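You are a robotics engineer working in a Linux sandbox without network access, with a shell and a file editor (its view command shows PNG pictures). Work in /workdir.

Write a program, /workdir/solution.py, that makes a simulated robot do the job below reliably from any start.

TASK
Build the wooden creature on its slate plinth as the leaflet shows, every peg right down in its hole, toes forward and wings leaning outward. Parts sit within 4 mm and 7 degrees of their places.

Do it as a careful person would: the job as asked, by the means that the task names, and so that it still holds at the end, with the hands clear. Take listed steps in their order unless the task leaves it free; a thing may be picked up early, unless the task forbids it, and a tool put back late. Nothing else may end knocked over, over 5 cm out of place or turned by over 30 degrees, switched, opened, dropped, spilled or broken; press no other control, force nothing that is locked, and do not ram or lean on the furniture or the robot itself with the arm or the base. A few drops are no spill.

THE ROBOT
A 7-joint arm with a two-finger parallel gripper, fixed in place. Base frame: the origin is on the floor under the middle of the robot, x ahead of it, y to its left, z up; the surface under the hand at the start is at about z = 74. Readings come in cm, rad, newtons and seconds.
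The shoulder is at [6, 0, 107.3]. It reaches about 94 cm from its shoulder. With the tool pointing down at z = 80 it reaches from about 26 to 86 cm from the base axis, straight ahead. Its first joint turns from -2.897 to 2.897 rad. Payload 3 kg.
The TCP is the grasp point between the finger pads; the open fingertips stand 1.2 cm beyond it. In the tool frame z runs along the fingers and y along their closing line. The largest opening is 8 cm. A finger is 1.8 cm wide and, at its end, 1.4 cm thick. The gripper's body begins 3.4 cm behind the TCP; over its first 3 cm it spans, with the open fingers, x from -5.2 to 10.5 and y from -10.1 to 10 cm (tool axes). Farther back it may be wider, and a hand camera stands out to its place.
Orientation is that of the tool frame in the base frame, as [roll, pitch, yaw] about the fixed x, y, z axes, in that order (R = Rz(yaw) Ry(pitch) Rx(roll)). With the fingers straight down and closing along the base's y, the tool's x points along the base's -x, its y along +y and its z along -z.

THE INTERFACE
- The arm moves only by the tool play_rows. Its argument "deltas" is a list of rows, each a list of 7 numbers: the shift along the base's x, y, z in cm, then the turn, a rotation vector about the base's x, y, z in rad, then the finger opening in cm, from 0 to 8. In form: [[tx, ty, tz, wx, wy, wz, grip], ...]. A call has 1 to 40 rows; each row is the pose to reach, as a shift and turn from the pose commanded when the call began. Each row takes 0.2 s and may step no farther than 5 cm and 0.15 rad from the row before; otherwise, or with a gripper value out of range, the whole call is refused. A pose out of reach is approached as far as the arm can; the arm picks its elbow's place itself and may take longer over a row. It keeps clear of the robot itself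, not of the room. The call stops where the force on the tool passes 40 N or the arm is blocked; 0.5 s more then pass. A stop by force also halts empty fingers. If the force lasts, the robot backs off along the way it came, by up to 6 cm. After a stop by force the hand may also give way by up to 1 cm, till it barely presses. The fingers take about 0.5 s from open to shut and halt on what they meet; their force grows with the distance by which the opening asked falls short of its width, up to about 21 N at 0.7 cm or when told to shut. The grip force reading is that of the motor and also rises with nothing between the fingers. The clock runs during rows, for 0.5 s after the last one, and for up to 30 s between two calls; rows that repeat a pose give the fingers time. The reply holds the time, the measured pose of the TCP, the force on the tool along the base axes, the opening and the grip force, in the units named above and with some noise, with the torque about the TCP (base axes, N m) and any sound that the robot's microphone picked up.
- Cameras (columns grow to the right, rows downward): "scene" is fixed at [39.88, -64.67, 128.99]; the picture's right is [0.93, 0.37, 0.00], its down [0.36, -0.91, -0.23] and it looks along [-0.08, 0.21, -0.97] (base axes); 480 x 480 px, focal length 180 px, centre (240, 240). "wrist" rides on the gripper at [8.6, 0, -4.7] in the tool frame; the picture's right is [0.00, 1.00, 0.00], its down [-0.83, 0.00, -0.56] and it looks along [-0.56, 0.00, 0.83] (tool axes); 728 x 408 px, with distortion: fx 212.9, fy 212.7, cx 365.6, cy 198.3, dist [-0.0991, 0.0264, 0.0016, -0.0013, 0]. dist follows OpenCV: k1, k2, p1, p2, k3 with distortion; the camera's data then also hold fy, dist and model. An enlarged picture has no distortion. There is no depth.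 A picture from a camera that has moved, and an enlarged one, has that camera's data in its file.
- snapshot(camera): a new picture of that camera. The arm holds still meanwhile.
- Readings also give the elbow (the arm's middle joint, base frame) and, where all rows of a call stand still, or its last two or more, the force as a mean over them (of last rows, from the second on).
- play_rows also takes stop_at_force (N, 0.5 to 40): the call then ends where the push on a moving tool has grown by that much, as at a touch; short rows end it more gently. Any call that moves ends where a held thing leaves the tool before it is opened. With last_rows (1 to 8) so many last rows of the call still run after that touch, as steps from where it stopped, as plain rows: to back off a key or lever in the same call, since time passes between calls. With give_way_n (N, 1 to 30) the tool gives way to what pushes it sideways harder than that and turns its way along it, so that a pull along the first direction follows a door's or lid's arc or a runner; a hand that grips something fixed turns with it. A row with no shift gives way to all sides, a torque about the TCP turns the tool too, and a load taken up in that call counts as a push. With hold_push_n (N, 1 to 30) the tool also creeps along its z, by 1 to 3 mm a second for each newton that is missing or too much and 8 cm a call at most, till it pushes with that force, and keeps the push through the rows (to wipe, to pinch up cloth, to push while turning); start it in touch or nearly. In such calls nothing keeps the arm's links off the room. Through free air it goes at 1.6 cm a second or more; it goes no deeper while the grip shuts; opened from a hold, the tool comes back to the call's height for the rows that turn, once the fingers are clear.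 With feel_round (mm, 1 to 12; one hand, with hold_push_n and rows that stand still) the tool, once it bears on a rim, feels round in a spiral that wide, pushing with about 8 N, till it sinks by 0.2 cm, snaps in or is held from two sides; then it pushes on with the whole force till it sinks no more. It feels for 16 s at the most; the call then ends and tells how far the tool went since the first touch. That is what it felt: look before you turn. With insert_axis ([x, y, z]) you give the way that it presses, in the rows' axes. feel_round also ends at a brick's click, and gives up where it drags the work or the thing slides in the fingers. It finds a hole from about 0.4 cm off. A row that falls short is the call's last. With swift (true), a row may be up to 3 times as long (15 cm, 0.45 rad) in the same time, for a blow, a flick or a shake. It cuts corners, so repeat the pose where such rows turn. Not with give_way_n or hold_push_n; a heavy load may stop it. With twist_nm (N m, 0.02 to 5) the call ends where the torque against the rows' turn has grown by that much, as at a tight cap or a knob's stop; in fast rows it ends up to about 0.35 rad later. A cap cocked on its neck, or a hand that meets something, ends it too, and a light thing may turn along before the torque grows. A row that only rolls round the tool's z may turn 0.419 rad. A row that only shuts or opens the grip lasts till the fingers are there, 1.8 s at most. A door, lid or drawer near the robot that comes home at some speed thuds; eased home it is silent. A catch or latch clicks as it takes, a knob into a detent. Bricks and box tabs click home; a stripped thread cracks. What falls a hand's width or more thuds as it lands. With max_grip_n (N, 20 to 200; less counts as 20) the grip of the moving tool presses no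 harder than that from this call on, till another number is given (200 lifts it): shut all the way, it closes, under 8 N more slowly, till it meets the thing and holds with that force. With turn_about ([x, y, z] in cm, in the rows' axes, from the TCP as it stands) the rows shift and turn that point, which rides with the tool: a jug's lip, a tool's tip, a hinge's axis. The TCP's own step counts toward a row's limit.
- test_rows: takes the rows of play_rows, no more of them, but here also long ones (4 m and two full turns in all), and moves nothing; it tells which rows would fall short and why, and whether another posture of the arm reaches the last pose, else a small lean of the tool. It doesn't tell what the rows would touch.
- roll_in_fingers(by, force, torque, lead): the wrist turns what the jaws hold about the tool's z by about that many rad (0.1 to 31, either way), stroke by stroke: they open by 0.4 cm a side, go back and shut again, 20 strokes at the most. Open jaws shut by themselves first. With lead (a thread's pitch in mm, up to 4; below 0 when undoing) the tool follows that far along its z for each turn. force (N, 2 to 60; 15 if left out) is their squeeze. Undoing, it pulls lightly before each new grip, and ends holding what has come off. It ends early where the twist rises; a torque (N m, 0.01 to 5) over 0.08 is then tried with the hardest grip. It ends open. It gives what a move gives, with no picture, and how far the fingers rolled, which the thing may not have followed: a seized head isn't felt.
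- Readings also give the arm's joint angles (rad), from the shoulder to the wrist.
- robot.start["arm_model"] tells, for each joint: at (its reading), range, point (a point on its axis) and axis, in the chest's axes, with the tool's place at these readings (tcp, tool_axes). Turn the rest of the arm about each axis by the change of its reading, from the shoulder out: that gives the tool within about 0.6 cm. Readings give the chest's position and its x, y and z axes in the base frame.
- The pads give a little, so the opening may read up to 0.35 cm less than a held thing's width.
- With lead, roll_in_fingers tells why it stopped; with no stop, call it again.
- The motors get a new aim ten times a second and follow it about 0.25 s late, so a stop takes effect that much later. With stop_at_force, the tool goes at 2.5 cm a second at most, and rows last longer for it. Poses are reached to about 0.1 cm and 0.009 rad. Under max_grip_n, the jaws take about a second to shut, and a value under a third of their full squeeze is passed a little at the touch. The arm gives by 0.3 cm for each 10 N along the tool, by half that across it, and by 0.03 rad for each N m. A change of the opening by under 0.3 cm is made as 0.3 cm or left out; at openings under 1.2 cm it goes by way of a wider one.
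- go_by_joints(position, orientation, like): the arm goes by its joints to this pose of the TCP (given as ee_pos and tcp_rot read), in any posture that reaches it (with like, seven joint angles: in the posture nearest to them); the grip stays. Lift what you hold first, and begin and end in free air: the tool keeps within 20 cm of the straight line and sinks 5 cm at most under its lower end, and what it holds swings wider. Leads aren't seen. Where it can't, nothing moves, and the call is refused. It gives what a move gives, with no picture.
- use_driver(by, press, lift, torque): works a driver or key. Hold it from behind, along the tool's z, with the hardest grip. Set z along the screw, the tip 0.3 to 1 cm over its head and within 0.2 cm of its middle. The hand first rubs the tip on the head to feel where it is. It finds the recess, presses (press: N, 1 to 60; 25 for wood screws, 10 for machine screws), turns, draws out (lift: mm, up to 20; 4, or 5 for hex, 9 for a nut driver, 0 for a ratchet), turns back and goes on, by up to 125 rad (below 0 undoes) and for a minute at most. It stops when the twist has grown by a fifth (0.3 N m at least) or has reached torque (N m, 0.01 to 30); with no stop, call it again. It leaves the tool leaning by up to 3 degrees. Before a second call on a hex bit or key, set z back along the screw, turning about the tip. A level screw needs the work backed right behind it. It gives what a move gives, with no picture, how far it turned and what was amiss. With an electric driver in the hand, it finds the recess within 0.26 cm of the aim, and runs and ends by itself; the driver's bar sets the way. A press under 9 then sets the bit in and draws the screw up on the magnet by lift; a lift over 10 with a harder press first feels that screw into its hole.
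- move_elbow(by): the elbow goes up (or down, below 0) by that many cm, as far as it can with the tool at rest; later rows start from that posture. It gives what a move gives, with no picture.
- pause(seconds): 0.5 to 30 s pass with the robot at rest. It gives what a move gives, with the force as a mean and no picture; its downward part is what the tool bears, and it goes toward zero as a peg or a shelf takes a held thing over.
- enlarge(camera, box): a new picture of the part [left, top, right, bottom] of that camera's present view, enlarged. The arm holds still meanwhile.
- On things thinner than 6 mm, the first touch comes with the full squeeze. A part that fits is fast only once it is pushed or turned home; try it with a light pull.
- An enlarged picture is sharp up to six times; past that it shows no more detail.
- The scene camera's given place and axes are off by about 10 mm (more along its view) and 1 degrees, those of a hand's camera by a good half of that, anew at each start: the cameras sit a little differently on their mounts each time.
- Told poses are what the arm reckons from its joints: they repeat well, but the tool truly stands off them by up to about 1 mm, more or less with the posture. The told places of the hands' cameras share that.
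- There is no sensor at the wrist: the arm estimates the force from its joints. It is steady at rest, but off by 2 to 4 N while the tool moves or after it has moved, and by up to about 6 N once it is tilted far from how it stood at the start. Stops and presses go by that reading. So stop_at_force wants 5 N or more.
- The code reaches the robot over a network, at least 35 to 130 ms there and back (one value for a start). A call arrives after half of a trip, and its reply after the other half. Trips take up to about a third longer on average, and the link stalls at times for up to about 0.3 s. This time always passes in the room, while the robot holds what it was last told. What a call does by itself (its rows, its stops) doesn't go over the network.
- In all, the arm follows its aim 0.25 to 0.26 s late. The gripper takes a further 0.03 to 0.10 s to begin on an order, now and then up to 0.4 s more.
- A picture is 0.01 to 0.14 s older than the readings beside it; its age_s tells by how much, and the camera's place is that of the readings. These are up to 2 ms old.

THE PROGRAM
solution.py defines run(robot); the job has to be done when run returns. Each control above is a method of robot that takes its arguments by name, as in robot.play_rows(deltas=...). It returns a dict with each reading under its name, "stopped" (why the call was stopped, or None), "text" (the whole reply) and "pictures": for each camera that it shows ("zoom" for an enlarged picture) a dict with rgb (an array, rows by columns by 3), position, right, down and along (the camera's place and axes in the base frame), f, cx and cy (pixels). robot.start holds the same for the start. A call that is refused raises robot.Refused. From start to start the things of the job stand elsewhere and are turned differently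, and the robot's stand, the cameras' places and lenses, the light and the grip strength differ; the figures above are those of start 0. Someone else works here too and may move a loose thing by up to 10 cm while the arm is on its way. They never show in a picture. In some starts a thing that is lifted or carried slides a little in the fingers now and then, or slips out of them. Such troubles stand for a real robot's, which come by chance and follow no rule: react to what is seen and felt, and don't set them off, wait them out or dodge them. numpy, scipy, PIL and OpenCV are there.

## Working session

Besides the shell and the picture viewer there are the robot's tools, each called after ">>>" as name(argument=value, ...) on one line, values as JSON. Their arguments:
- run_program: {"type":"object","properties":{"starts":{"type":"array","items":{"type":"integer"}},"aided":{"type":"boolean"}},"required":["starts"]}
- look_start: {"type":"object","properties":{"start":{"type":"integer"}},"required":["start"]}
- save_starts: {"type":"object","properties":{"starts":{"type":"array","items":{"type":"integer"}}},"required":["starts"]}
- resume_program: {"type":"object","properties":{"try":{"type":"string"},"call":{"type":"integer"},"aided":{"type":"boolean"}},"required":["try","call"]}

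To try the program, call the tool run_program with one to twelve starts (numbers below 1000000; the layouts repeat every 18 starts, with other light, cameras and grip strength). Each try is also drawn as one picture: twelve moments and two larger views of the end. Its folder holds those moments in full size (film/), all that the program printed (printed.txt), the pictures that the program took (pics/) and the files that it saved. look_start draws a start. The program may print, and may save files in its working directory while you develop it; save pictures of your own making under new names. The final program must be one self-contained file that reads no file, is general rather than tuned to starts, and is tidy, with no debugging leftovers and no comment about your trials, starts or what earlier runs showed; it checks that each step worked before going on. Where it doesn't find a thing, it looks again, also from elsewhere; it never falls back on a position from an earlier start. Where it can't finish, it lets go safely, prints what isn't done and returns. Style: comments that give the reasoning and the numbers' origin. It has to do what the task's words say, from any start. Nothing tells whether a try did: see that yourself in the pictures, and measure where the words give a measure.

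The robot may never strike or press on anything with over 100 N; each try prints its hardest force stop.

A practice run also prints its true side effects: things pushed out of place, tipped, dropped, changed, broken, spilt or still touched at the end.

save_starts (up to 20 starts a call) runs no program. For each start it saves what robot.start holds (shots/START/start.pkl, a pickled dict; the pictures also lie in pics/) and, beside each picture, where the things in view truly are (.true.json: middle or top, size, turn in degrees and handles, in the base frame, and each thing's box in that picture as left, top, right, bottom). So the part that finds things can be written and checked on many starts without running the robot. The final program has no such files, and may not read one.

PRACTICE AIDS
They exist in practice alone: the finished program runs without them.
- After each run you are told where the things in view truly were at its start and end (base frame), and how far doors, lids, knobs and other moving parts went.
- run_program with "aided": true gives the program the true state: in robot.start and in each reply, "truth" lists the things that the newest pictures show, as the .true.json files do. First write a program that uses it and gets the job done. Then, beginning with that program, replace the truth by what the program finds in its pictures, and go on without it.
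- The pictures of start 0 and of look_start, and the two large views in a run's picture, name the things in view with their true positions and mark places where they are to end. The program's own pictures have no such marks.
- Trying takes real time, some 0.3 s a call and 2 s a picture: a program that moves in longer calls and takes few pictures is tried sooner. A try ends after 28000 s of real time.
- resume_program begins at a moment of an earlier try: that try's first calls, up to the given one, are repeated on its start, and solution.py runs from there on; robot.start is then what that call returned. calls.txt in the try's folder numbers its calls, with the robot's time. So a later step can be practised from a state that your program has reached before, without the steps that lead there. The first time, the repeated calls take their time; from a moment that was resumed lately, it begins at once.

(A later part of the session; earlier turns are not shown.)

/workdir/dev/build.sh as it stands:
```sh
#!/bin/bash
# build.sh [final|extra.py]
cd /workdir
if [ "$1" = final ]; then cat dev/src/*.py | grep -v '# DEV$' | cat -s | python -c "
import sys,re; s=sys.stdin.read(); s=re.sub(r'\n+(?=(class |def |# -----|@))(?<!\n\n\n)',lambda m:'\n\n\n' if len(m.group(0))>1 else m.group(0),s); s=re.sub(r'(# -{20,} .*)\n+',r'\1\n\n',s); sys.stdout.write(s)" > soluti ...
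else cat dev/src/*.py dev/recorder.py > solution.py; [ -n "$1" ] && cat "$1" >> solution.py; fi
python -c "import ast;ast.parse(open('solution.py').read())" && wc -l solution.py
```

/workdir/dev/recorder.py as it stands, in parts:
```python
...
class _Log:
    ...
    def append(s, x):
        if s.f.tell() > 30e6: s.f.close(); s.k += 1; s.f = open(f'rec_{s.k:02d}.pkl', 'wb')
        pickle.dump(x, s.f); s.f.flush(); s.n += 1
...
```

```bash
cd /workdir; grep -n -B32 -A22 "TROUBLE the right wing" runs/040_start106/log.txt | cut -c1-190
```

```text
340-[801]   down ([-0.01, -0.05, 1.8], [0.0, -0.007, 0.002]) [-2.1  0.9 -1.5] stopped in row 11: the force o
341-[802]   felt ([-0.13, 0.01, 1.6], [0.002, -0.007, 0.044]) [-2.   0.   8.1] 
342-[803]   in hand 0.81 ([0.01, 0.01, 0.02], [-0.002, 0.012, -0.011]) 0.58
343-[803]   slid? 0.85 ([0.07, 0.02, 0.13], [0.009, 0.049, -0.004]) 
344-[803]   seen ([-0.02, -0.03, 1.59], [-0.005, -0.021, 0.049])
345-[806]   in hand 0.79 ([0.04, 0.0, 0.02], [-0.006, 0.016, 0.016]) 0.58
346-[806]   slid? 0.81 ([0.03, -0.01, -0.4], [0.004, 0.064, 0.009]) 
347-[806]   bearer 0.91 ([-0.01, -0.01, -0.03], [-0.001, -0.001, 0.008])
348-[811]   over hole ([0.05, -0.05, 2.08], [0.0, -0.004, -0.005]) [-3.3  0.9  0.9]
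349-[812]   down ([-0.09, -0.1, 1.62], [-0.002, -0.001, -0.005]) [-0.5  1.2  0.5] stopped in row 12: the force o
350-[813]   felt ([-0.69, 0.16, 1.47], [-0.012, -0.003, 0.063]) [-1.8 -0.5  9.3] 
351-[814]   in hand 0.77 ([0.0, 0.0, 0.03], [-0.003, 0.009, -0.011]) 0.58
352-[814]   slid? 0.86 ([0.01, 0.01, 0.18], [-0.007, 0.033, -0.008]) TAKEN
353-[814]   seen ([-0.45, 0.18, 1.32], [-0.017, -0.037, 0.062])
354-[817]   in hand 0.77 ([0.04, -0.01, 0.01], [-0.001, 0.015, 0.017]) 0.58
355-[817]   slid? 0.85 ([0.02, -0.03, -0.42], [0.008, 0.108, 0.003]) 
356-[817]   bearer 0.93 ([-0.02, 0.04, -0.02], [-0.001, -0.001, 0.007])
357-[822]   over hole ([0.04, -0.01, 2.08], [-0.001, 0.0, 0.002]) [-4.4  0.9 -1.2]
358-[823]   down ([-0.01, -0.03, 1.39], [0.001, -0.004, 0.001]) [-2.1  0.   0. ] stopped in row 13: the force o
359-[824]   felt ([-0.73, 0.0, 1.18], [-0.003, -0.006, 0.069]) [ 0.  -1.1  8.5] 
360-[825]   in hand 0.87 ([0.01, 0.01, 0.02], [-0.002, 0.008, -0.014]) 0.58
361-[825]   slid? 0.87 ([0.0, 0.0, -0.14], [-0.001, 0.155, -0.019]) 
362-[825]   seen ([-0.66, -0.04, 1.16], [-0.011, -0.017, 0.078])
363-[828]   in hand 0.72 ([0.02, 0.02, 0.01], [0.001, 0.006, -0.002]) 0.58
364-[828]   slid? 0.86 ([0.09, 0.03, 0.21], [0.003, 0.129, -0.02]) 
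365-[828]   bearer 0.95 ([0.03, 0.02, -0.02], [0.0, -0.001, 0.009])
366-[829]   over hole ([0.03, 0.01, 2.1], [-0.002, -0.001, 0.005]) [-0.8  0.9 -1. ]
367-[830]   down ([0.01, -0.09, 1.29], [-0.0, -0.005, 0.005]) [-2.8  0.3  0.6] stopped in row 14: the force o
368-[831]   felt ([-0.52, 0.36, 1.23], [-0.008, 0.005, 0.067]) [-1.7 -5.2  9.8] 
369-[832]   in hand 0.86 ([0.03, 0.02, 0.02], [-0.003, 0.013, 0.001]) 0.58
370-[832]   slid? 0.86 ([0.06, 0.01, 0.03], [-0.002, 0.077, -0.002]) 
371-[832]   seen ([-0.4, 0.33, 1.22], [-0.01, -0.007, 0.061])
372:[834] TROUBLE the right wing does not go into its hole
373-[839]   opened 2.37 [-0.8  0.7  0.7]
374-[846]   slid [(0.74, [0.11, 0.04], 0.001), (0.74, [0.11, 0.03], 0.001), (0.15, [3.23, 2.75], -0.003), (0.09, [-0.2, 3.06], -0.007), (0.15, [4.8, 2.75], -0.003)]
375-[846] FOLLOW plinth 0.12
376-[846]   slid [(0.97, [0.04, 0.02], 0.0), (0.97, [0.04, 0.02], 0.0), (0.18, [0.24, -1.19], -0.041), (0.48, [-7.7, 0.04], 0.0), (0.54, [7.57, 0.04], 0.0)]
377-[846] FOLLOW board 0.07
378-[852]     elbow [-0.38 -0.38 -0.12] [0.02 0.  ] 
379-[853]   forgets right wing [  8.9 -49.9  79.6]
380-[853] searched, lacking []
381-[856]     elbow [-0.25 -0.25 -0.04] [0.02 0.  ] 
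382-[863] review left wing 0.87 ([0.13, 0.02, -0.05], [-0.001, 0.026, -0.004])
383-[863] review neck 0.87 ([0.15, -0.02, 0.0], [-0.009, -0.007, -0.022])
384-[863] review tail 0.83 ([0.15, 0.02, 0.01], [-0.004, 0.003, -0.002])
385-[863] review orange crest 0.8 ([0.09, 0.01, -0.02], [0.008, -0.002, -0.021])
386-[863] review red crest 0.78 ([0.07, 0.02, -0.01], [0.007, -0.001, -0.019])
387-[872]     elbow [-0.28 -0.28 -0.03] [0.02 0.  ] 
388-[873] inspect [  3.5 -44.5  74.5] 3 [('right wing', 0.9)]
389-[873]   moved by ([0.0, 0.03, -0.01], [-0.009, -0.004, 0.017]) [  3.5  -44.48  74.53]
390-[873] MOVE right wing 12.2 p-1 w1.8 g1.4 t12/12 c0.4/0.2 table
391-[877]   before grasp 0.99 ([0.0, -0.01, -0.01], [-0.001, 0.002, -0.003])
392-[883]   at grasp ([0.01, 0.04, -0.04], [-0.0, -0.006, -0.001]) [-1.9  1.6  2.7]
393-[884]   shut 1.7 1.8 [-1.1  1.   3.3]
394-[886]   in hand 0.99 ([0.02, 0.01, -0.02], [0.016, 0.004, -0.007]) 1.7
```

```bash
cd /workdir; grep -v "elbow\|  slid \[" runs/040_start109/log.txt | grep -n -B8 -A6 "TROUBLE" | cut -c1-190; grep -h "SEAT" runs/040*/log.txt | awk '{print}' | python -c "
import sys,re,ast
import numpy as np
A=[]
for l in sys.stdin:
    s,r=ast.literal_eval(l[l.index('(['):]); A.append(s+r)
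    if abs(s[2])>0.1 or np.hypot(*s[:2])>0.15 or np.hypot(*r[:2])>0.05 or (abs(r[2])>0.05 and 'horn' not in l): print(l.strip())
print(len(A),np.abs(A).max(0))"
```

```text
90-[272] inspect [40.7 36.  74.7] 3 [('front leg', 0.68)]
91-[272]   moved by ([0.07, -0.01, 0.0], [-0.002, 0.001, 0.007]) [40.76 36.02 74.71]
92-[272] MOVE front leg 6.2 p0 w2.4 g0.9 t53/38 c1.5/1.3 plinth
93-[276]   before grasp 0.89 ([-0.02, 0.03, 0.04], [0.003, 0.003, 0.003])
94-[278]   at grasp ([-0.01, 0.03, 0.01], [0.0, 0.005, 0.001]) [-2.1 -0.9 -0.3]
95-[279]   shut 2.27 2.37 [-2.2 -1.2 -0.1]
96-[281]   in hand 0.86 ([-0.02, -0.02, 0.03], [0.004, 0.001, -0.001]) 2.27
97-[281]   slid? 0.86 ([0.0, -0.02, 0.05], [0.002, 0.007, -0.003]) 
98:[283] TROUBLE the arm was stopped on its way (stopped in row 5: the held thing left the tool; the commanded pose is now the measured one)
99-[292] FOLLOW plinth 0.1
100-[292] FOLLOW board 0.08
101-[298] searched, lacking []
102-[299]     by way out
103-[302]     by joints
104-[303]     bend 0
--
204-[561]   opened 7.4 [ 0.3 -0.3  1.2]
205-[573] SEAT body 3 0.93 ([-0.05, 0.02, -0.0], [0.005, 0.002, -0.005])
206-[582] inspect [ 65.1 -20.   77.1] 3 [('red crest', 0.83)]
207-[582]   moved by ([-0.01, -0.02, 0.06], [0.005, -0.008, -0.022]) [ 65.09 -20.02  77.13]
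208-[582] MOVE red crest 3.1 p0 w0.7 g0.3 t1/0 c0.1/0.1 body
209-[588]   before grasp 0.98 ([0.01, 0.01, 0.0], [-0.003, -0.001, -0.014])
210-[594]   at grasp ([0.01, 0.02, 0.06], [-0.004, 0.0, -0.0]) [-0.3 -0.4  0.2]
211-[595]   shut 0.7 0.68 [-0.2 -3.   0.9]
212:[595] TROUBLE the hand was jolted as it closed on the red crest
213-[605] FOLLOW plinth 0.1
214-[605] FOLLOW board 0.26
215-[612] searched, lacking []
216-[623] review body 0.91 ([0.01, -0.04, 0.02], [-0.001, -0.004, 0.004])
217-[633] inspect [ 65.1 -20.   77.1] 3 [('red crest', 0.83)]
218-[633]   moved by ([0.1, -0.15, -0.0], [-0.002, 0.002, 0.021]) [ 65.24 -19.92  77.14]
--
292-[854] inspect [ 70.1 -15.8  74.8] 3 [('left wing', 0.97), ('right wing', 0.71)]
293-[854]   moved by ([0.02, -0.03, 0.1], [-0.013, -0.025, 0.01]) [ 70.14 -15.87  74.87]
294-[854] MOVE left wing 12.3 p3 w4.2 g2.4 t32/45 c0.6/2.2 holder
295-[858]   before grasp 0.99 ([0.0, 0.02, 0.01], [-0.008, 0.002, -0.0])
296-[860]   at grasp ([0.01, -0.01, -0.0], [0.0, -0.004, -0.009]) [ 0.7 -0.8  0.1]
297-[861]   shut 4.1 4.23 [ 0.8 -0.8  0. ]
298-[863]   in hand 0.98 ([0.02, -0.06, 0.05], [-0.039, 0.014, 0.032]) 4.1
299-[863]     by way out
300:[863] TROUBLE the arm finds no way
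301-[869]   opened 5.81 [1.6 0.9 1. ]
302-[876] FOLLOW plinth 0.04
303-[876] FOLLOW board 0.32
304-[886]   forgets left wing [41.  36.8 77. ]
305-[886] searched, lacking []
306-[895] review neck 0.89 ([-0.04, 0.01, -0.02], [0.008, -0.002, -0.005])
--
323-[933]   opened 5.81 [-1.  -1.5 -0.3]
324-[946] inspect [ 76.4 -12.7  79.5] 3 [('left wing', 0.93), ('right wing', 0.08)]
325-[946]   moved by ([0.05, -0.06, -0.04], [-0.017, 0.009, 0.02]) [ 76.34 -12.8   79.47]
326-[946] MOVE left wing 4.7 p1 w0.6 g1.5 t19/17 c0.5/0.3 body
327-[953]   before grasp 0.82 ([0.02, -0.01, -0.01], [0.009, -0.005, -0.013])
328-[959]   at grasp ([-0.05, 0.01, 0.01], [-0.002, -0.002, 0.005]) [-0.5 -0.6 -0.4]
329-[960]   shut 0.58 0.58 [-5.   0.2  0. ]
330-[963]   opened 2.38 [-0.1 -1.6 -1.6]
331:[964] TROUBLE the left wing did not come up freely
332-[971] FOLLOW plinth 0.04
333-[971] FOLLOW board 0.32
334-[977] searched, lacking []
335-[987] review neck 0.91 ([-0.04, -0.02, -0.04], [0.009, 0.002, -0.004])
336-[987] review tail 0.82 ([0.01, -0.04, -0.01], [0.004, 0.0, -0.002])
337-[987] review orange crest 0.83 ([-0.07, -0.03, -0.03], [0.001, -0.002, 0.027])
[990] SEAT horn 3 0.87 ([0.08, 0.16, 0.02], [-0.018, 0.017, -0.013])
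91 [0.13  0.16  0.1   0.033 0.04  0.054]
```

View /workdir/runs/040_start109/film.png

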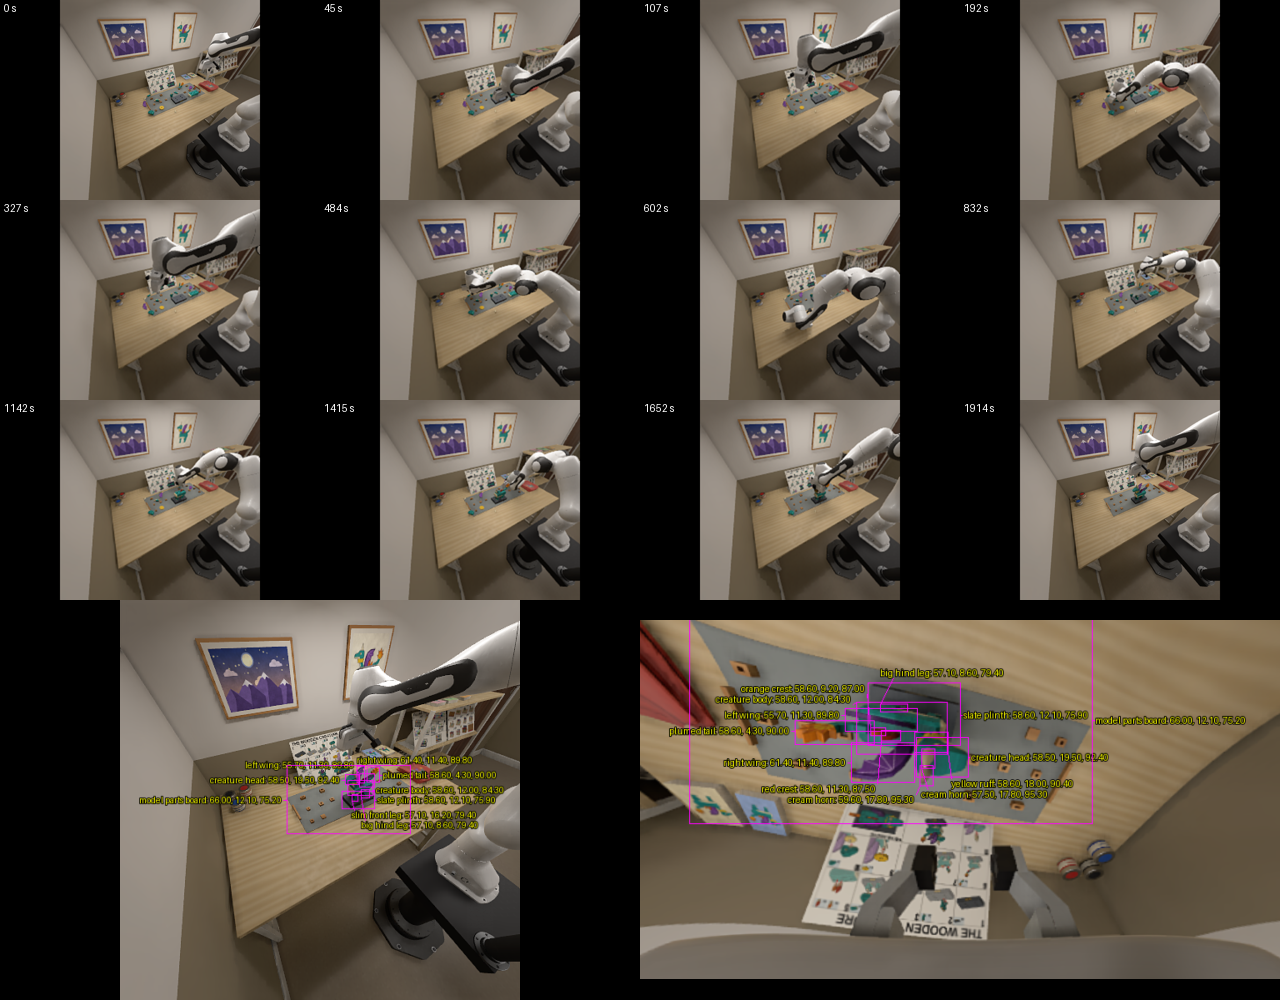

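```bash
cd /workdir; grep -H "jolted" runs/*/log.txt | cut -c1-150; cat dev/calls.py; cd dev; OMP_NUM_THREADS=1 python calls.py 40:109 593 596 | cut -c1-900; sed -n 593,597p ../runs/040_start109/calls.txt | cut -c1-400
```

```text
runs/039_start75/log.txt:[713] TROUBLE the hand was jolted as it closed on the left wing
runs/040_start109/log.txt:[595] TROUBLE the hand was jolted as it closed on the red crest
# calls.py RUN:START from to
from lib import *
from scipy.spatial.transform import Rotation as Ro
L=load_rec(rundir(sys.argv[1])); last=None
for k,(n,kw,r) in enumerate(L):
    if isinstance(r,str): print(k,n,'REFUSED',r); continue
    if int(sys.argv[2])<=k<=int(sys.argv[3]):
        if n=='play_rows':
            d=np.array(kw['deltas'][-1]); got=np.r_[np.array(r['ee_pos'])-last['ee_pos'],(Ro.from_euler('xyz',r['tcp_rot'])*Ro.from_euler('xyz',last['tcp_rot']).inv()).as_rotvec()]
            print(k,len(kw['deltas']),{a:b for a,b in kw.items() if a!='deltas'} or '',d[:3].round(2),d[3:6],'err',(got-d[:6])[:3].round(2),(got-d[:6])[3:],'F',r['wrist_force'],'op',r['opening'],(r['stopped'] or '')[:30])
            if len(sys.argv)>4: print(r['text'].split('chest axes')[-1][60:])
        else: print(k,n)
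    if r.get('ee_pos') is not None: last=r
593 1  [-0.06  0.06 -0.05] [0. 0. 0.] err [-0.04  0.02 -0.08] [0. 0. 0.] F [-0.3, -0.4, 0.2] op 2.23 
594 2  [0. 0. 0.] [0. 0. 0.] err [ 0.12 -0.16  0.22] [-0.004 -0.002  0.002] F [-0.2, -3.0, 0.9] op 0.7 stopped in row 1: the force on
595 2  [0. 0. 0.] [0. 0. 0.] err [-0.04  0.15 -0.11] [ 0.     0.    -0.009] F [0.3, -0.8, -1.0] op 1.69 
596 8 {'stop_at_force': 15} [ 0.   -0.02  3.  ] [0. 0. 0.] err [ 0.01 -0.03 -0.04] [-0.    -0.001 -0.   ] F [0.4, -2.0, -2.5] op 1.69 
593 995.1 s play_rows
594 995.9 s play_rows
595 997.1 s play_rows
596 999.2 s play_rows
597 999.4 s test_rows
```

```bash
cd /workdir; cat dev/recorder.py | head -70; grep -c "" runs/040_start109/calls.txt; grep -l "passed 40\|40 N" runs/*/calls.txt | head; grep -h "shut" runs/0[2-4]*/log.txt | wc -l; sed -n 322,340p runs/040_start106/log.txt
```

```text
# DEV ONLY
import pickle, time, traceback, base64, zlib
_run = run
STATE = None; STATES = []
_SEATS = [s for st in STEPS for s in st]
def dump_state(b):
    w = b.shop; T = w.things()
    return dict(board=w.board, plinth=w.plinth.T, mount=w.camera.mount, grey=w.camera.grey, told=w.camera.told, grip=float(w.arm.grip),
                parts=[(p.shape.name, p.T, T.index(p.into) if p.into in T else None, _SEATS.index(p.seat) if p.seat else None, b.checked[p]) for p in w.parts])
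def load_state(robot, d):
    w = Workshop(robot); w.calibrated = True; w.set_board(d['board']); w.plinth.T = d['plinth']
    w.camera.mount, w.camera.grey, w.camera.told, w.arm.grip = d['mount'], d['grey'], d['told'], d['grip']; S = {s.name: s for s in KIT}
    w.parts = [Thing(S[p[0]], p[1]) for p in d['parts']]; T = w.things(); b = Builder(w)
    for t, p in zip(w.parts, d['parts']):
        t.into, t.seat = None if p[2] is None else T[p[2]], None if p[3] is None else _SEATS[p[3]]
        b.checked[t] = 3 if p[4] is True else int(p[4])
    return b
class _Log:
    def __init__(s): s.n, s.k, s.f = 0, 0, open('rec.pkl', 'wb')
    def __len__(s): return s.n
    def append(s, x):
        if s.f.tell() > 30e6: s.f.close(); s.k += 1; s.f = open(f'rec_{s.k:02d}.pkl', 'wb')
        pickle.dump(x, s.f); s.f.flush(); s.n += 1
class _Rec:
    def __init__(s, r):
        s._r, s.start, s.Refused, s.states = r, r.start, r.Refused, {}
        if STATE:
            last = r.start; s.extra = 1
            s.start = dict(STATE['start'], **{k: last[k] for k in ('ee_pos','tcp_rot','joint angles','wrist_force','opening','stopped')}); s.start['pictures'] = {k: dict(p, rgb=np.zeros((408, 728, 3), 'u1')) for k, p in STATE['start']['pictures'].items()}
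        s.log = _Log(); [s.log.append(x) for x in [('start', {}, _Rec.pack(s.start))] + [('skip', {}, '')] * (STATE['call'] + s.extra if STATE else 0)]
    def snapshot(s, b): s.states[len(s.log) - 1] = dump_state(b); pickle.dump(s.states, open('states.pkl', 'wb'))
    @staticmethod
    def pack(rep):
        rep = dict(rep); rep['pictures'] = {k: dict(p, rgb=cv2.imencode('.png', p['rgb'], [16, 1])[1]) for k, p in (rep.get('pictures') or {}).items()}; return rep
    def __getattr__(s, n):
        def f(**kw):
            try: rep = getattr(s._r, n)(**kw)
            except s.Refused as e: s.log.append((n, kw, str(e))); log('    REFUSED', n, str(e)[:150]); raise
            s.log.append((n, kw, s.pack(rep)))
            for line in rep['text'].split('\n'):
                if 'leant' in line or 'sound' in line or 'heard' in line: log('    !!', line[:150])
            return rep
        return f
def run(robot):
    global STATE
    if STATES:
        robot.start = robot.pause(seconds=0.5); STATE = min(STATES, key=lambda s: abs(s['t'] + 2 - robot.start['t'])); print('resumed', STATE['name'], STATE['call'], round(robot.start['t'] - STATE['t'], 1))
    r = _Rec(robot); globals()['REC'] = r; t0 = time.time(); c0 = time.process_time()
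    try:
        if STATE:
            b = load_state(r, STATE['state']); globals().get('resumed', Builder.build)(b); print('left', [s[0].name for st in b.open_seats() for s in st])
        else: _run(r)
    except Exception: traceback.print_exc(file=sys.stdout, limit=-4); traceback.print_exc(file=LOG)
    finally:
        import resource; print('wall', round(time.time() - t0), 'cpu', round(time.process_time() - c0), 'MB', resource.getrusage(0).ru_maxrss // 1024)
_take = Hand.take
GRASPS = []
def _logged_take(self, views):
    try: return _take(self, views)
    finally: pickle.dump(GRASPS, open('grasps.pkl', 'wb'))
Hand.take = _logged_take
1338
989
[767]   down ([0.05, -0.06, 0.92], [-0.002, -0.008, -0.01]) [-0.3 -0.3  0.4] stopped in row 19: the force o
[768]   felt ([0.15, 0.02, 0.19], [-0.006, -0.019, -0.026]) [-2.8  1.2  2. ] stopped in row 2: it sank and bears again, or is held from two sides; the commanded pose is now the measured one
[769]   in hand 0.93 ([-0.06, -0.0, 0.02], [-0.001, 0.006, -0.045]) 4.16
[769]   seen ([-0.0, 0.04, 0.19], [0.005, 0.009, 0.008])
[770]   opened 5.95 [-3.1  0.9  2.3]
[780]     elbow [0.5  0.44 0.04] [0.07 0.  ] 
[781] inspect [ 71.2 -36.5  79.7] 3 [('right wing', 0.94)]
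[781]   moved by ([0.0, -0.02, -0.17], [0.006, -0.023, -0.005]) [ 71.19 -36.57  79.47]
[781] MOVE right wing 5.7 p1 w0.6 g1.8 t35/34 c1.0/0.5 body
[786]   before grasp 0.89 ([0.02, -0.03, -0.0], [-0.002, -0.003, -0.003])
[791]   at grasp ([-0.02, -0.02, 0.02], [-0.004, 0.001, 0.001]) [-1.6  1.1 -0.8]
[792]   shut 0.58 0.58 [-1.1  1.6 -0.7]
[794]   in hand 0.85 ([-0.03, 0.01, -0.01], [-0.001, -0.006, -0.002]) 0.58
[794]   slid? 0.86 ([-0.05, 0.01, 0.07], [-0.002, -0.004, -0.002]) 
[797]   in hand 0.82 ([0.0, -0.0, -0.01], [-0.0, 0.002, 0.002]) 0.58
[797]   slid? 0.81 ([-0.05, -0.02, -0.38], [-0.001, -0.004, 0.004]) 
[797]   bearer 0.85 ([0.09, 0.01, -0.01], [-0.001, -0.001, 0.005])
[800]   over hole ([-0.02, 0.03, 2.12], [-0.004, -0.001, 0.001]) [-2.2  0.8  0.5]
[801]   down ([-0.01, -0.05, 1.8], [0.0, -0.007, 0.002]) [-2.1  0.9 -1.5] stopped in row 11: the force o
```

```bash
cd /workdir; ls runs | sed 's/_start.*//' | uniq -c | tail -22 | tr '\n' ' '; ls runs | grep "^02[2-5]"; for d in runs/02[2-4]*; do echo == $d; head -c 1500 $d/printed.txt; done; cat dev/resume.py
```

```text
      4 018       1 019       6 020      12 021       1 022       1 023       1 024       1 025       1 026       1 027       1 028      10 029      12 030       3 031       6 032       6 033       1 035       1 036       6 037       6 038       6 039       6 040 022_start23
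023_start23
024_start23
025_start23
== runs/022_start23
start 766.4 [76.45, 31.68, 81.47] [-2.813, -0.475, 1.405] [1.3, 0.0, -0.1] 2.18 0.1 
shut 767.3 [77.59, 32.18, 82.16] [-2.829, -0.477, 1.34] [1.8, -0.4, -0.3] 4.64 0.0 stopped in row 1: the force on the tool passed its limit at 210 N (the
up 768.2 [78.08, 31.51, 83.03] [-2.843, -0.482, 1.352] [-3.2, -5.3, 4.7] 1.1 0.0 stopped in row 2: the force on the tool passed its limit at 304 N (the
== runs/023_start23
start 766.4 [76.45, 31.68, 81.47] [-2.813, -0.475, 1.405] [1.3, 0.0, -0.1] [-0.06, 0.26, 0.23] 2.18 0.1 
1.8 767.4 [76.46, 31.68, 81.48] [-2.813, -0.475, 1.405] [1.3, 0.0, -0.1] [-0.04, 0.24, 0.2] 1.78 0.1 
1.5 768.4 [76.46, 31.68, 81.48] [-2.813, -0.475, 1.405] [1.3, 0.0, -0.1] [-0.06, 0.26, 0.23] 1.48 0.0 
1.2 769.5 [76.46, 31.68, 81.48] [-2.813, -0.475, 1.405] [1.3, 0.1, -0.1] [-0.06, 0.25, 0.21] 1.2 0.2 
0.9 770.7 [76.46, 31.68, 81.48] [-2.813, -0.475, 1.405] [1.2, 0.0, -0.1] [-0.05, 0.26, 0.22] 1.0 0.0 
0.6 771.9 [76.46, 31.68, 81.48] [-2.813, -0.475, 1.405] [1.3, 0.1, -0.1] [-0.07, 0.25, 0.23] 0.6 0.2 
0.3 773.4 [76.46, 31.68, 81.48] [-2.819, -0.475, 1.412] [1.2, 0.0, -0.2] [-0.05, 0.21, 0.27] 0.58 19.7 
0 774.4 [76.46, 31.68, 81.48] [-2.819, -0.475, 1.412] [1.2, 0.0, -0.2] [-0.04, 0.25, 0.23] 0.58 32.8 
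== runs/024_start23
slow 1.8 19.6 32.9 0.58
slow [0.07, 0.04, 0.08, 0.1, 0.08, 0.05, 0.18, 0.12, 0.09, 0.01, 0.03, 0.06, 0.04, 0.02, 0.08, 0.07, 0.03, 0.06, 0.02, 0.09, 0.11, 0.11, 0.07, 0.01, 0.06]
two 1.4 19.7 33.0 0.58
two [0.09, 0.05, 0.02, 0.09, 0.03, 0.03, 0.07, 0.08, 0.09, 0.09, 0.11, 0.04, 0.03, 0.04, 0.07, 0.1, 0.04, 0.05, 0.18, 0.06, 0.08, 0.03, 0.09, 0.05, 0.09]
fast 1.2 33.4 33.4 0.58
fast [0.06, 0.02, 0.02, 0.03, 0.06, 0.13, 0.03, 0.11, 0.03, 0.1, 0.03, 0.08, 0.06, 0.06, 0.05, 0.04, 0.01, 0.02, 0.05, 0.01, 0.01, 0.01, 0.12, 0.09, 0.02]
# resume.py RUN:START:CALL... [extra.py]: builds a solution.py that goes on from the last snapshot at or before each CALL (picked by the robot's time)
from lib import *
import base64,zlib,os
sts=[]; extra=''
for a in sys.argv[1:]:
    if a.endswith('.py'): extra+=open(a).read(); continue
    n,c=a.rsplit(':',1); d=rundir(n); S=pickle.load(open(d+'/states.pkl','rb')); call=max(k for k in S if k<=int(c))
    t=next(float(l.split()[1]) for l in open(d+'/calls.txt') if l.split()[0]==str(call))
    start=dict(start_of(n)); start['pictures']={k:dict(p,rgb=None) for k,p in start['pictures'].items()}
    sts.append(dict(call=call,t=t,state=S[call],start=start,name=n)); print('resume at call',call,'of',d,'t',t)
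open('/tmp/extra.py','w').write(f"\nSTATES = pickle.loads(zlib.decompress(base64.b64decode({base64.b64encode(zlib.compress(pickle.dumps(sts)))!r})))\n"+extra)
os.system('/workdir/dev/build.sh /tmp/extra.py')
```

```bash
cd /workdir; dev/build.sh final; python dev/lint.py | tail -1; grep -c "DEV\|pickle\|traceback" solution.py; md5sum solution.py; cp solution.py dev/final_041.py; tail -60 solution.py; grep -n -B3 -A3 "^    @\|^@" solution.py | head -50
```

```text
2609 solution.py
lines 2609 >120 0 >130 0 >140 0 120
0
28685f6bd52207825d6646c229be86d2  solution.py
            raise Trouble(f"the {seats[0][0].name} is not to be found")
        k, thing = self.router.first_of([self.goal(seat) for seat in seats], due)
        return thing, seats[k]

    def build(self):
        """Works until all is built and reviewed. After a setback, it frees the hand and looks around anew."""
        shop, setbacks, upset, thing = self.shop, 0, False, None
        while setbacks < 25:
            try:
                if not shop.calibrated:
                    shop.find_plinth()
                elif upset:
                    if self.hand:
                        self.free_hand()
                    shop.follow()
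                    shop.search(thing)
                    # A part that is still lacking might hide a built one.
                    if not thing or thing.shape not in shop.lacking(shop.parts):
                        self.review()
                upset, thing = False, None
                if not self.open_seats():
                    self.review()
                    if not self.open_seats():
                        return
                thing, seat = self.next_job()
                if seat:
                    self.install(thing, seat)
                    setbacks += not thing.seat
                else:
                    self.checked[thing] += 1
                    self.make_way(thing)
                    self.checked[thing] = 3
            # The last two come from a picture or a fit that was useless.
            except (Trouble, self.arm.robot.Refused, ValueError, cv2.error) as trouble:
                print("Setback:", trouble)
                setbacks, upset = setbacks + 1, True

    def withdraw(self):
        """Lets go of what is still held, low over whatever is below, and takes the hand up and away."""
        arm = self.arm
        if self.hand and self.hand.holds():
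            try:
                self.free_hand()
            except (Trouble, arm.robot.Refused):
                arm.move(pose((*arm.T[:2, 3], TABLE), arm.T[:3, :3]), 0.5, stop_at_force=6)
                self.hand.let_go()
        arm.load = None
        if self.shop.calibrated:
            arm.go_up(self.shop.heights())


def run(robot):
    builder = Builder(Workshop(robot))
    builder.build()
    try:
        builder.withdraw()
    except (Trouble, robot.Refused) as trouble:
        print("The hand could not be withdrawn:", trouble)
    left = [seat[0].name for step in builder.open_seats() for seat in step]
    print(f"Not built in: {', '.join(left)}." if left else "The creature is built.")
212-        self.centre_of_mass = np.average(cones.mean(1), 0, np.abs(np.linalg.det(cones[:, :3] - cones[:, 3:])))
213-        return self
214-
215:    @functools.lru_cache(maxsize=None)
216-    def skin(self, step):
217-        """Points on the surface, about a step apart."""
218-        points = []
--
250-    def __init__(self, shape, T, into=None, takes=()):
251-        self.shape, self.T, self.into, self.takes, self.seat = shape, T, into, takes, None
252-
253:    @property
254-    def middle(self):
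255-        return carry(self.T, self.shape.middle)
256-
--
1005-                free, cells, z = free[clear], cells[clear], z[clear]
1006-        return np.r_[0, self.MARGINS][kept]
1007-
1008:    @functools.cached_property
1009-    def balls(self):
1010-        """On a 1 cm grid, how low the middle of one of the arm's balls may come, for each of ARM_MARGINS."""
1011-        tops = self.layers[0].reshape(self.SIZE[0] // 8, 8, -1, 8).max((1, 3))
--
1153-            yield (dx, 0, dz), 0.55 / (area + 0.1) + 0.3 * np.hypot(dx, dz + 0.35)
1154-
1155-
1156:@functools.lru_cache(maxsize=None)
1157-def firm_grasps(shape):
1158-    """The pads on each of the part's pinches, coming from all round."""
1159-    skin, found = shape.skin(0.12), []
--
1212-    return places, width[i, j], 0.8 + flaws + 2 * np.maximum(flaws - 1, 0)      # friction makes up for small flaws
1213-
1214-
1215:@functools.lru_cache(maxsize=6)
1216-def rough_holds(shape, down):
1217-    """For each attitude of the hand, its holding places on a part that lies with this way down, in the part's frame."""
1218-    skin, holds = shape.skin(0.1) - shape.centre_of_mass, []
```

>>> run_program(starts=[200,201,202,203,204,205])

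```text
start 200: the program ran to its end; ended at 1254 s after 961 calls; force stops 0; side effects: none; picture: runs/041_start200/film.png
truly, at the start (base frame, cm): slim front leg middle [65.4, 10.1, 75.3], turned 0.0 degrees; slim front leg middle [66.0, 37.8, 75.3], turned -135.0 degrees; big hind leg middle [68.2, 1.3, 78.0], turned -101.0 degrees; big hind leg middle [71.9, -4.0, 78.0], turned 75.0 degrees; creature body middle [56.0, -8.5, 77.1], turned -90.0 degrees; creature neck middle [73.8, 46.4, 75.8], turned -49.0 degrees; plumed tail middle [75.0, -3.8, 79.7], turned -90.0 degrees; red crest middle [65.0, -20.1, 77.1], turned -90.0 degrees; orange crest middle [56.0, -20.6, 76.6], turned -90.0 degrees; left wing middle [79.9, -12.1, 74.6], turned -168.0 degrees; right wing middle [77.7, 36.7, 75.1], turned 130.0 degrees; yellow ruff middle [56.0, 37.5, 75.9], turned -90.0 degrees; creature head middle [60.5, 26.8, 76.3], turned -78.0 degrees; cream horn middle [50.4, 38.2, 75.1], turned 103.0 degrees; cream horn middle [67.5, 30.5, 75.3], turned -41.0 degrees; slate plinth middle [58.5, 12.0, 75.9], turned -90.0 degrees
truly, at the end (base frame, cm): slim front leg middle [57.0, 16.1, 79.4], turned -90.0 degrees; big hind leg middle [57.0, 8.5, 79.4], turned -89.0 degrees; big hind leg middle [60.0, 8.6, 79.4], turned -89.0 degrees; creature body middle [58.5, 12.0, 84.3], turned -89.0 degrees; plumed tail middle [58.6, 4.3, 90.0], turned -89.0 degrees; red crest middle [58.5, 11.2, 87.5], turned -89.0 degrees; orange crest middle [58.5, 9.1, 87.0], turned -89.0 degrees; left wing middle [55.7, 11.3, 89.8], turned -89.0 degrees; right wing middle [61.3, 11.3, 89.8], turned -89.0 degrees; yellow ruff middle [58.4, 18.0, 90.4], turned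 -90.0 degrees; creature head middle [58.4, 19.4, 92.4], turned -90.0 degrees; cream horn middle [59.4, 17.7, 95.3], turned -139.0 degrees; cream horn middle [57.3, 17.7, 95.3], turned -47.0 degrees; slate plinth middle [58.5, 12.0, 75.9], turned -90.0 degrees; model parts board middle [66.0, 12.0, 75.2], turned -90.0 degrees; creature leaflet middle [93.5, 17.0, 87.3], turned -90.0 degrees
Setback: the fingers met something on their way to the front leg
Setback: the left wing slipped out of the fingers
The creature is built.

start 201: the program ran to its end; ended at 1751 s after 1292 calls; force stops 0; side effects: none; picture: runs/041_start201/film.png
truly, at the start (base frame, cm): slim front leg middle [67.7, -4.1, 75.3], turned 49.0 degrees; slim front leg middle [70.9, 30.9, 75.3], turned 29.0 degrees; big hind leg middle [74.8, 9.9, 78.0], turned -25.0 degrees; big hind leg middle [80.1, -15.8, 78.0], turned -43.0 degrees; creature body middle [56.0, -13.6, 77.1], turned -90.0 degrees; creature neck middle [70.7, 23.5, 75.8], turned -2.0 degrees; plumed tail middle [75.0, -8.8, 79.7], turned -90.0 degrees; red crest middle [65.0, -25.1, 77.1], turned -90.0 degrees; orange crest middle [56.0, -25.6, 76.6], turned -90.0 degrees; left wing middle [76.0, -2.6, 74.9], turned -138.0 degrees; right wing middle [64.1, 34.8, 75.7], turned 0.0 degrees; yellow ruff middle [56.0, 32.5, 75.9], turned -90.0 degrees; creature head middle [44.1, 33.5, 75.7], turned -77.0 degrees; cream horn middle [60.8, 27.7, 75.3], turned -61.0 degrees; cream horn middle [74.0, 47.3, 74.7], turned -58.0 degrees; slate plinth middle [58.5, 7.0, 75.9], turned -90.0 degrees
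truly, at the end (base frame, cm): slim front leg middle [57.0, 11.1, 79.4], turned -90.0 degrees; big hind leg middle [60.0, 3.5, 79.4], turned -90.0 degrees; big hind leg middle [57.0, 3.5, 79.4], turned -90.0 degrees; creature body middle [58.5, 7.0, 84.3], turned -90.0 degrees; creature neck middle [58.5, 11.9, 88.5], turned -90.0 degrees; plumed tail middle [58.6, -0.7, 90.0], turned -90.0 degrees; red crest middle [58.5, 6.2, 87.5], turned -90.0 degrees; orange crest middle [58.5, 4.1, 87.0], turned -90.0 degrees; left wing middle [55.7, 6.2, 89.8], turned -90.0 degrees; right wing middle [61.4, 6.3, 89.8], turned -90.0 degrees; yellow ruff middle [58.5, 12.8, 90.4], turned -90.0 degrees; creature head middle [58.5, 14.2, 92.5], turned -90.0 degrees; cream horn middle [57.5, 12.4, 95.3], turned 7.0 degrees; cream horn middle [59.6, 12.4, 95.3], turned -16.0 degrees; slate plinth middle [58.5, 7.0, 75.9], turned -90.0 degrees; model parts board middle [66.0, 7.0, 75.2], turned -90.0 degrees
Setback: the fingers did not close on the left wing as they should
Setback: the arm was stopped on its way (stopped in row 3: the held thing left the tool; the commanded pose is now the measured one)
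Setback: the arm was stopped on its way (stopped in row 7: the held thing left the tool; the commanded pose is now the measured one)
Setback: the arm was stopped as it changed its posture (the held thing left the tool; the commanded pose is now the measured one)
The creature is built.

start 202: the program ran to its end; ended at 1493 s after 1190 calls; force stops 0; side effects: none; picture: runs/041_start202/film.png
truly, at the start (base frame, cm): slim front leg middle [70.9, -1.2, 75.3], turned -178.0 degrees; slim front leg middle [76.7, 10.9, 75.3], turned 24.0 degrees; big hind leg middle [80.7, -22.6, 78.0], turned 84.0 degrees; big hind leg middle [78.1, -0.7, 78.0], turned 79.0 degrees; creature body middle [56.0, -28.5, 77.1], turned -90.0 degrees; creature neck middle [67.4, 26.4, 75.8], turned 68.0 degrees; plumed tail middle [75.0, -23.8, 79.7], turned -90.0 degrees; red crest middle [65.0, -40.1, 77.1], turned -90.0 degrees; orange crest middle [56.0, -40.5, 76.6], turned -90.0 degrees; left wing middle [82.4, -31.5, 74.7], turned 179.0 degrees; right wing middle [80.6, 21.9, 75.1], turned -4.0 degrees; yellow ruff middle [56.0, 17.5, 75.9], turned -90.0 degrees; creature head middle [55.0, 9.5, 76.3], turned -169.0 degrees; cream horn middle [51.7, 24.8, 75.3], turned -55.0 degrees; cream horn middle [71.6, 15.9, 75.3], turned -176.0 degrees; slate plinth middle [58.5, -8.0, 75.9], turned -90.0 degrees
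truly, at the end (base frame, cm): slim front leg middle [56.9, -3.9, 79.4], turned -90.0 degrees; big hind leg middle [56.9, -11.4, 79.4], turned -90.0 degrees; creature body middle [58.4, -8.0, 84.3], turned -90.0 degrees; creature neck middle [58.4, -2.9, 88.5], turned -90.0 degrees; plumed tail middle [58.4, -15.6, 90.0], turned -90.0 degrees; red crest middle [58.4, -8.7, 87.5], turned -90.0 degrees; orange crest middle [58.4, -10.8, 87.0], turned -89.0 degrees; left wing middle [55.6, -8.7, 89.8], turned -90.0 degrees; right wing middle [61.2, -8.6, 89.8], turned -90.0 degrees; yellow ruff middle [58.4, -1.9, 90.4], turned -90.0 degrees; creature head middle [58.4, -0.5, 92.4], turned -90.0 degrees; cream horn middle [57.4, -2.2, 95.3], turned -52.0 degrees; cream horn middle [59.5, -2.2, 95.3], turned -46.0 degrees; slate plinth middle [58.5, -8.0, 75.9], turned -90.0 degrees; model parts board middle [66.0, -8.0, 75.2], turned -90.0 degrees; creature leaflet middle [93.5, -3.0, 87.3], turned -90.0 degrees
Setback: the arm was stopped on its way (stopped in row 5: the held thing left the tool; the commanded pose is now the measured one)
Setback: the arm was stopped on its way (stopped in row 15: the held thing left the tool; the commanded pose is now the measured one)
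Setback: the arm was stopped on its way (stopped in row 6: the held thing left the tool; the commanded pose is now the measured one)
Setback: the arm was stopped on its way (stopped in row 4: the held thing left the tool; the commanded pose is now the measured one)
Setback: the arm was stopped on its way (stopped in row 26: the held thing left the tool; the commanded pose is now the measured one)
The creature is built.

start 203: the program ran to its end; ended at 1256 s after 989 calls; force stops 0; side effects: none; picture: runs/041_start203/film.png
truly, at the start (base frame, cm): slim front leg middle [79.6, 17.9, 75.3], turned 69.0 degrees; slim front leg middle [70.2, 26.8, 75.3], turned 64.0 degrees; big hind leg middle [79.1, -4.7, 78.0], turned 104.0 degrees; big hind leg middle [73.1, 3.0, 78.0], turned 67.0 degrees; creature body middle [56.0, -18.5, 77.1], turned -90.0 degrees; creature neck middle [61.9, 33.4, 75.8], turned -143.0 degrees; plumed tail middle [75.0, -13.8, 79.7], turned -90.0 degrees; red crest middle [65.0, -30.1, 77.1], turned -90.0 degrees; orange crest middle [56.0, -30.5, 76.6], turned -90.0 degrees; left wing middle [81.7, -25.0, 74.6], turned -142.0 degrees; right wing middle [78.9, 26.1, 74.8], turned -94.0 degrees; yellow ruff middle [56.0, 27.5, 75.9], turned -90.0 degrees; creature head middle [47.6, 3.7, 75.9], turned 27.0 degrees; cream horn middle [51.1, 22.9, 75.3], turned -43.0 degrees; cream horn middle [63.9, 19.4, 75.3], turned -99.0 degrees; slate plinth middle [58.5, 2.0, 75.9], turned -90.0 degrees
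truly, at the end (base frame, cm): big hind leg middle [57.0, -1.5, 79.4], turned -90.0 degrees; creature body middle [58.5, 1.9, 84.3], turned -90.0 degrees; plumed tail middle [58.4, -5.7, 90.0], turned -90.0 degrees; red crest middle [58.4, 1.2, 87.5], turned -90.0 degrees; orange crest middle [58.4, -0.9, 87.0], turned -90.0 degrees; left wing middle [55.6, 1.3, 89.8], turned -90.0 degrees; right wing middle [61.3, 1.3, 89.8], turned -90.0 degrees; yellow ruff middle [58.5, 8.0, 90.4], turned -90.0 degrees; creature head middle [58.6, 9.4, 92.4], turned -90.0 degrees; cream horn middle [57.5, 7.7, 95.3], turned -50.0 degrees; cream horn middle [59.6, 7.7, 95.3], turned -36.0 degrees; slate plinth middle [58.5, 2.0, 75.9], turned -90.0 degrees; model parts board middle [66.0, 2.0, 75.2], turned -90.0 degrees; creature leaflet middle [93.5, 7.0, 87.3], turned -90.0 degrees
Setback: the red crest did not come up freely
The creature is built.

start 204: the program ran to its end; ended at 1491 s after 1118 calls; force stops 0; side effects: none; picture: runs/041_start204/film.png
truly, at the start (base frame, cm): slim front leg middle [78.4, -1.2, 75.3], turned 56.0 degrees; slim front leg middle [65.3, 18.7, 75.3], turned 91.0 degrees; big hind leg middle [68.0, -14.2, 78.0], turned -177.0 degrees; big hind leg middle [72.5, -27.0, 78.0], turned -38.0 degrees; creature body middle [56.0, -18.5, 77.1], turned -90.0 degrees; creature neck middle [71.7, 22.9, 75.8], turned -146.0 degrees; plumed tail middle [75.0, -13.8, 79.7], turned -90.0 degrees; red crest middle [65.0, -30.1, 77.1], turned -90.0 degrees; orange crest middle [56.0, -30.5, 76.6], turned -90.0 degrees; left wing middle [82.1, -24.9, 74.6], turned -103.0 degrees; right wing middle [77.8, 39.3, 75.1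], turned -172.0 degrees; yellow ruff middle [56.0, 27.5, 75.9], turned -90.0 degrees; creature head middle [58.2, 18.9, 76.3], turned 34.0 degrees; cream horn middle [55.7, 41.6, 74.7], turned -176.0 degrees; cream horn middle [69.1, 35.3, 75.3], turned -114.0 degrees; folded red t-shirt middle [60.0, -51.4, 77.1], turned -89.0 degrees
truly, at the end (base frame, cm): slim front leg middle [57.1, 6.1, 79.4], turned -89.0 degrees; big hind leg middle [57.1, -1.4, 79.4], turned -89.0 degrees; big hind leg middle [60.1, -1.4, 79.4], turned -90.0 degrees; creature body middle [58.6, 2.0, 84.3], turned -90.0 degrees; creature neck middle [58.6, 7.0, 88.5], turned -90.0 degrees; plumed tail middle [58.6, -5.7, 90.0], turned -90.0 degrees; red crest middle [58.6, 1.2, 87.5], turned -90.0 degrees; orange crest middle [58.6, -0.8, 87.0], turned -89.0 degrees; left wing middle [55.8, 1.4, 89.8], turned -90.0 degrees; right wing middle [61.4, 1.4, 89.8], turned -90.0 degrees; yellow ruff middle [58.6, 8.0, 90.4], turned -90.0 degrees; creature head middle [58.6, 9.4, 92.4], turned -90.0 degrees; cream horn middle [57.5, 7.8, 95.3], turned 129.0 degrees; cream horn middle [59.6, 7.7, 95.3], turned -31.0 degrees; slate plinth middle [58.6, 2.1, 75.9], turned -90.0 degrees; model parts board middle [66.0, 2.0, 75.2], turned -90.0 degrees
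Setback: the arm was stopped on its way (stopped in row 10: the held thing left the tool; the commanded pose is now the measured one)
Setback: the left wing does not go into its hole
Setback: the left wing slipped out of the fingers
The creature is built.

start 205: the program ran to its end; ended at 1706 s after 1296 calls; force stops 0; side effects: none; picture: runs/041_start205/film.png
truly, at the start (base frame, cm): slim front leg middle [75.9, -10.3, 75.3], turned -74.0 degrees; slim front leg middle [70.7, 27.4, 75.3], turned 85.0 degrees; big hind leg middle [68.8, -25.7, 78.0], turned 88.0 degrees; big hind leg middle [70.7, -2.7, 78.0], turned -100.0 degrees; creature body middle [56.0, -28.5, 77.1], turned -90.0 degrees; creature neck middle [79.0, 10.4, 75.8], turned 5.0 degrees; plumed tail middle [75.0, -23.8, 79.7], turned -90.0 degrees; red crest middle [65.0, -40.1, 77.1], turned -90.0 degrees; orange crest middle [56.0, -40.5, 76.6], turned -90.0 degrees; left wing middle [69.9, -32.4, 74.9], turned 9.0 degrees; right wing middle [68.4, 12.5, 74.9], turned -126.0 degrees; yellow ruff middle [56.0, 17.5, 75.9], turned -90.0 degrees; creature head middle [45.6, 22.1, 75.7], turned 9.0 degrees; cream horn middle [45.7, 29.9, 74.7], turned 96.0 degrees; cream horn middle [64.0, 31.3, 74.7], turned 89.0 degrees; slate plinth middle [58.5, -8.0, 75.9], turned -90.0 degrees
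truly, at the end (base frame, cm): slim front leg middle [57.1, -3.9, 79.4], turned -90.0 degrees; big hind leg middle [57.1, -11.5, 79.4], turned -90.0 degrees; creature body middle [58.6, -8.1, 84.3], turned -90.0 degrees; creature neck middle [58.7, -3.1, 88.5], turned -90.0 degrees; plumed tail middle [58.6, -15.8, 90.0], turned -90.0 degrees; red crest middle [58.6, -8.8, 87.5], turned -90.0 degrees; orange crest middle [58.6, -10.9, 87.0], turned -90.0 degrees; left wing middle [55.8, -8.8, 89.8], turned -90.0 degrees; right wing middle [61.5, -8.8, 89.8], turned -90.0 degrees; yellow ruff middle [58.7, -2.1, 90.4], turned -90.0 degrees; creature head middle [58.7, -0.6, 92.4], turned -90.0 degrees; cream horn middle [59.7, -2.3, 95.3], turned -51.0 degrees; cream horn middle [57.6, -2.3, 95.3], turned 8.0 degrees; slate plinth middle [58.6, -8.0, 75.9], turned -90.0 degrees; model parts board middle [66.1, -8.0, 75.2], turned -90.0 degrees
Setback: the arm was stopped on its way (stopped in row 4: the held thing left the tool; the commanded pose is now the measured one)
Setback: the arm was stopped as it changed its posture (the held thing left the tool; the commanded pose is now the measured one)
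Setback: the left wing did not come up freely
The creature is built.
```

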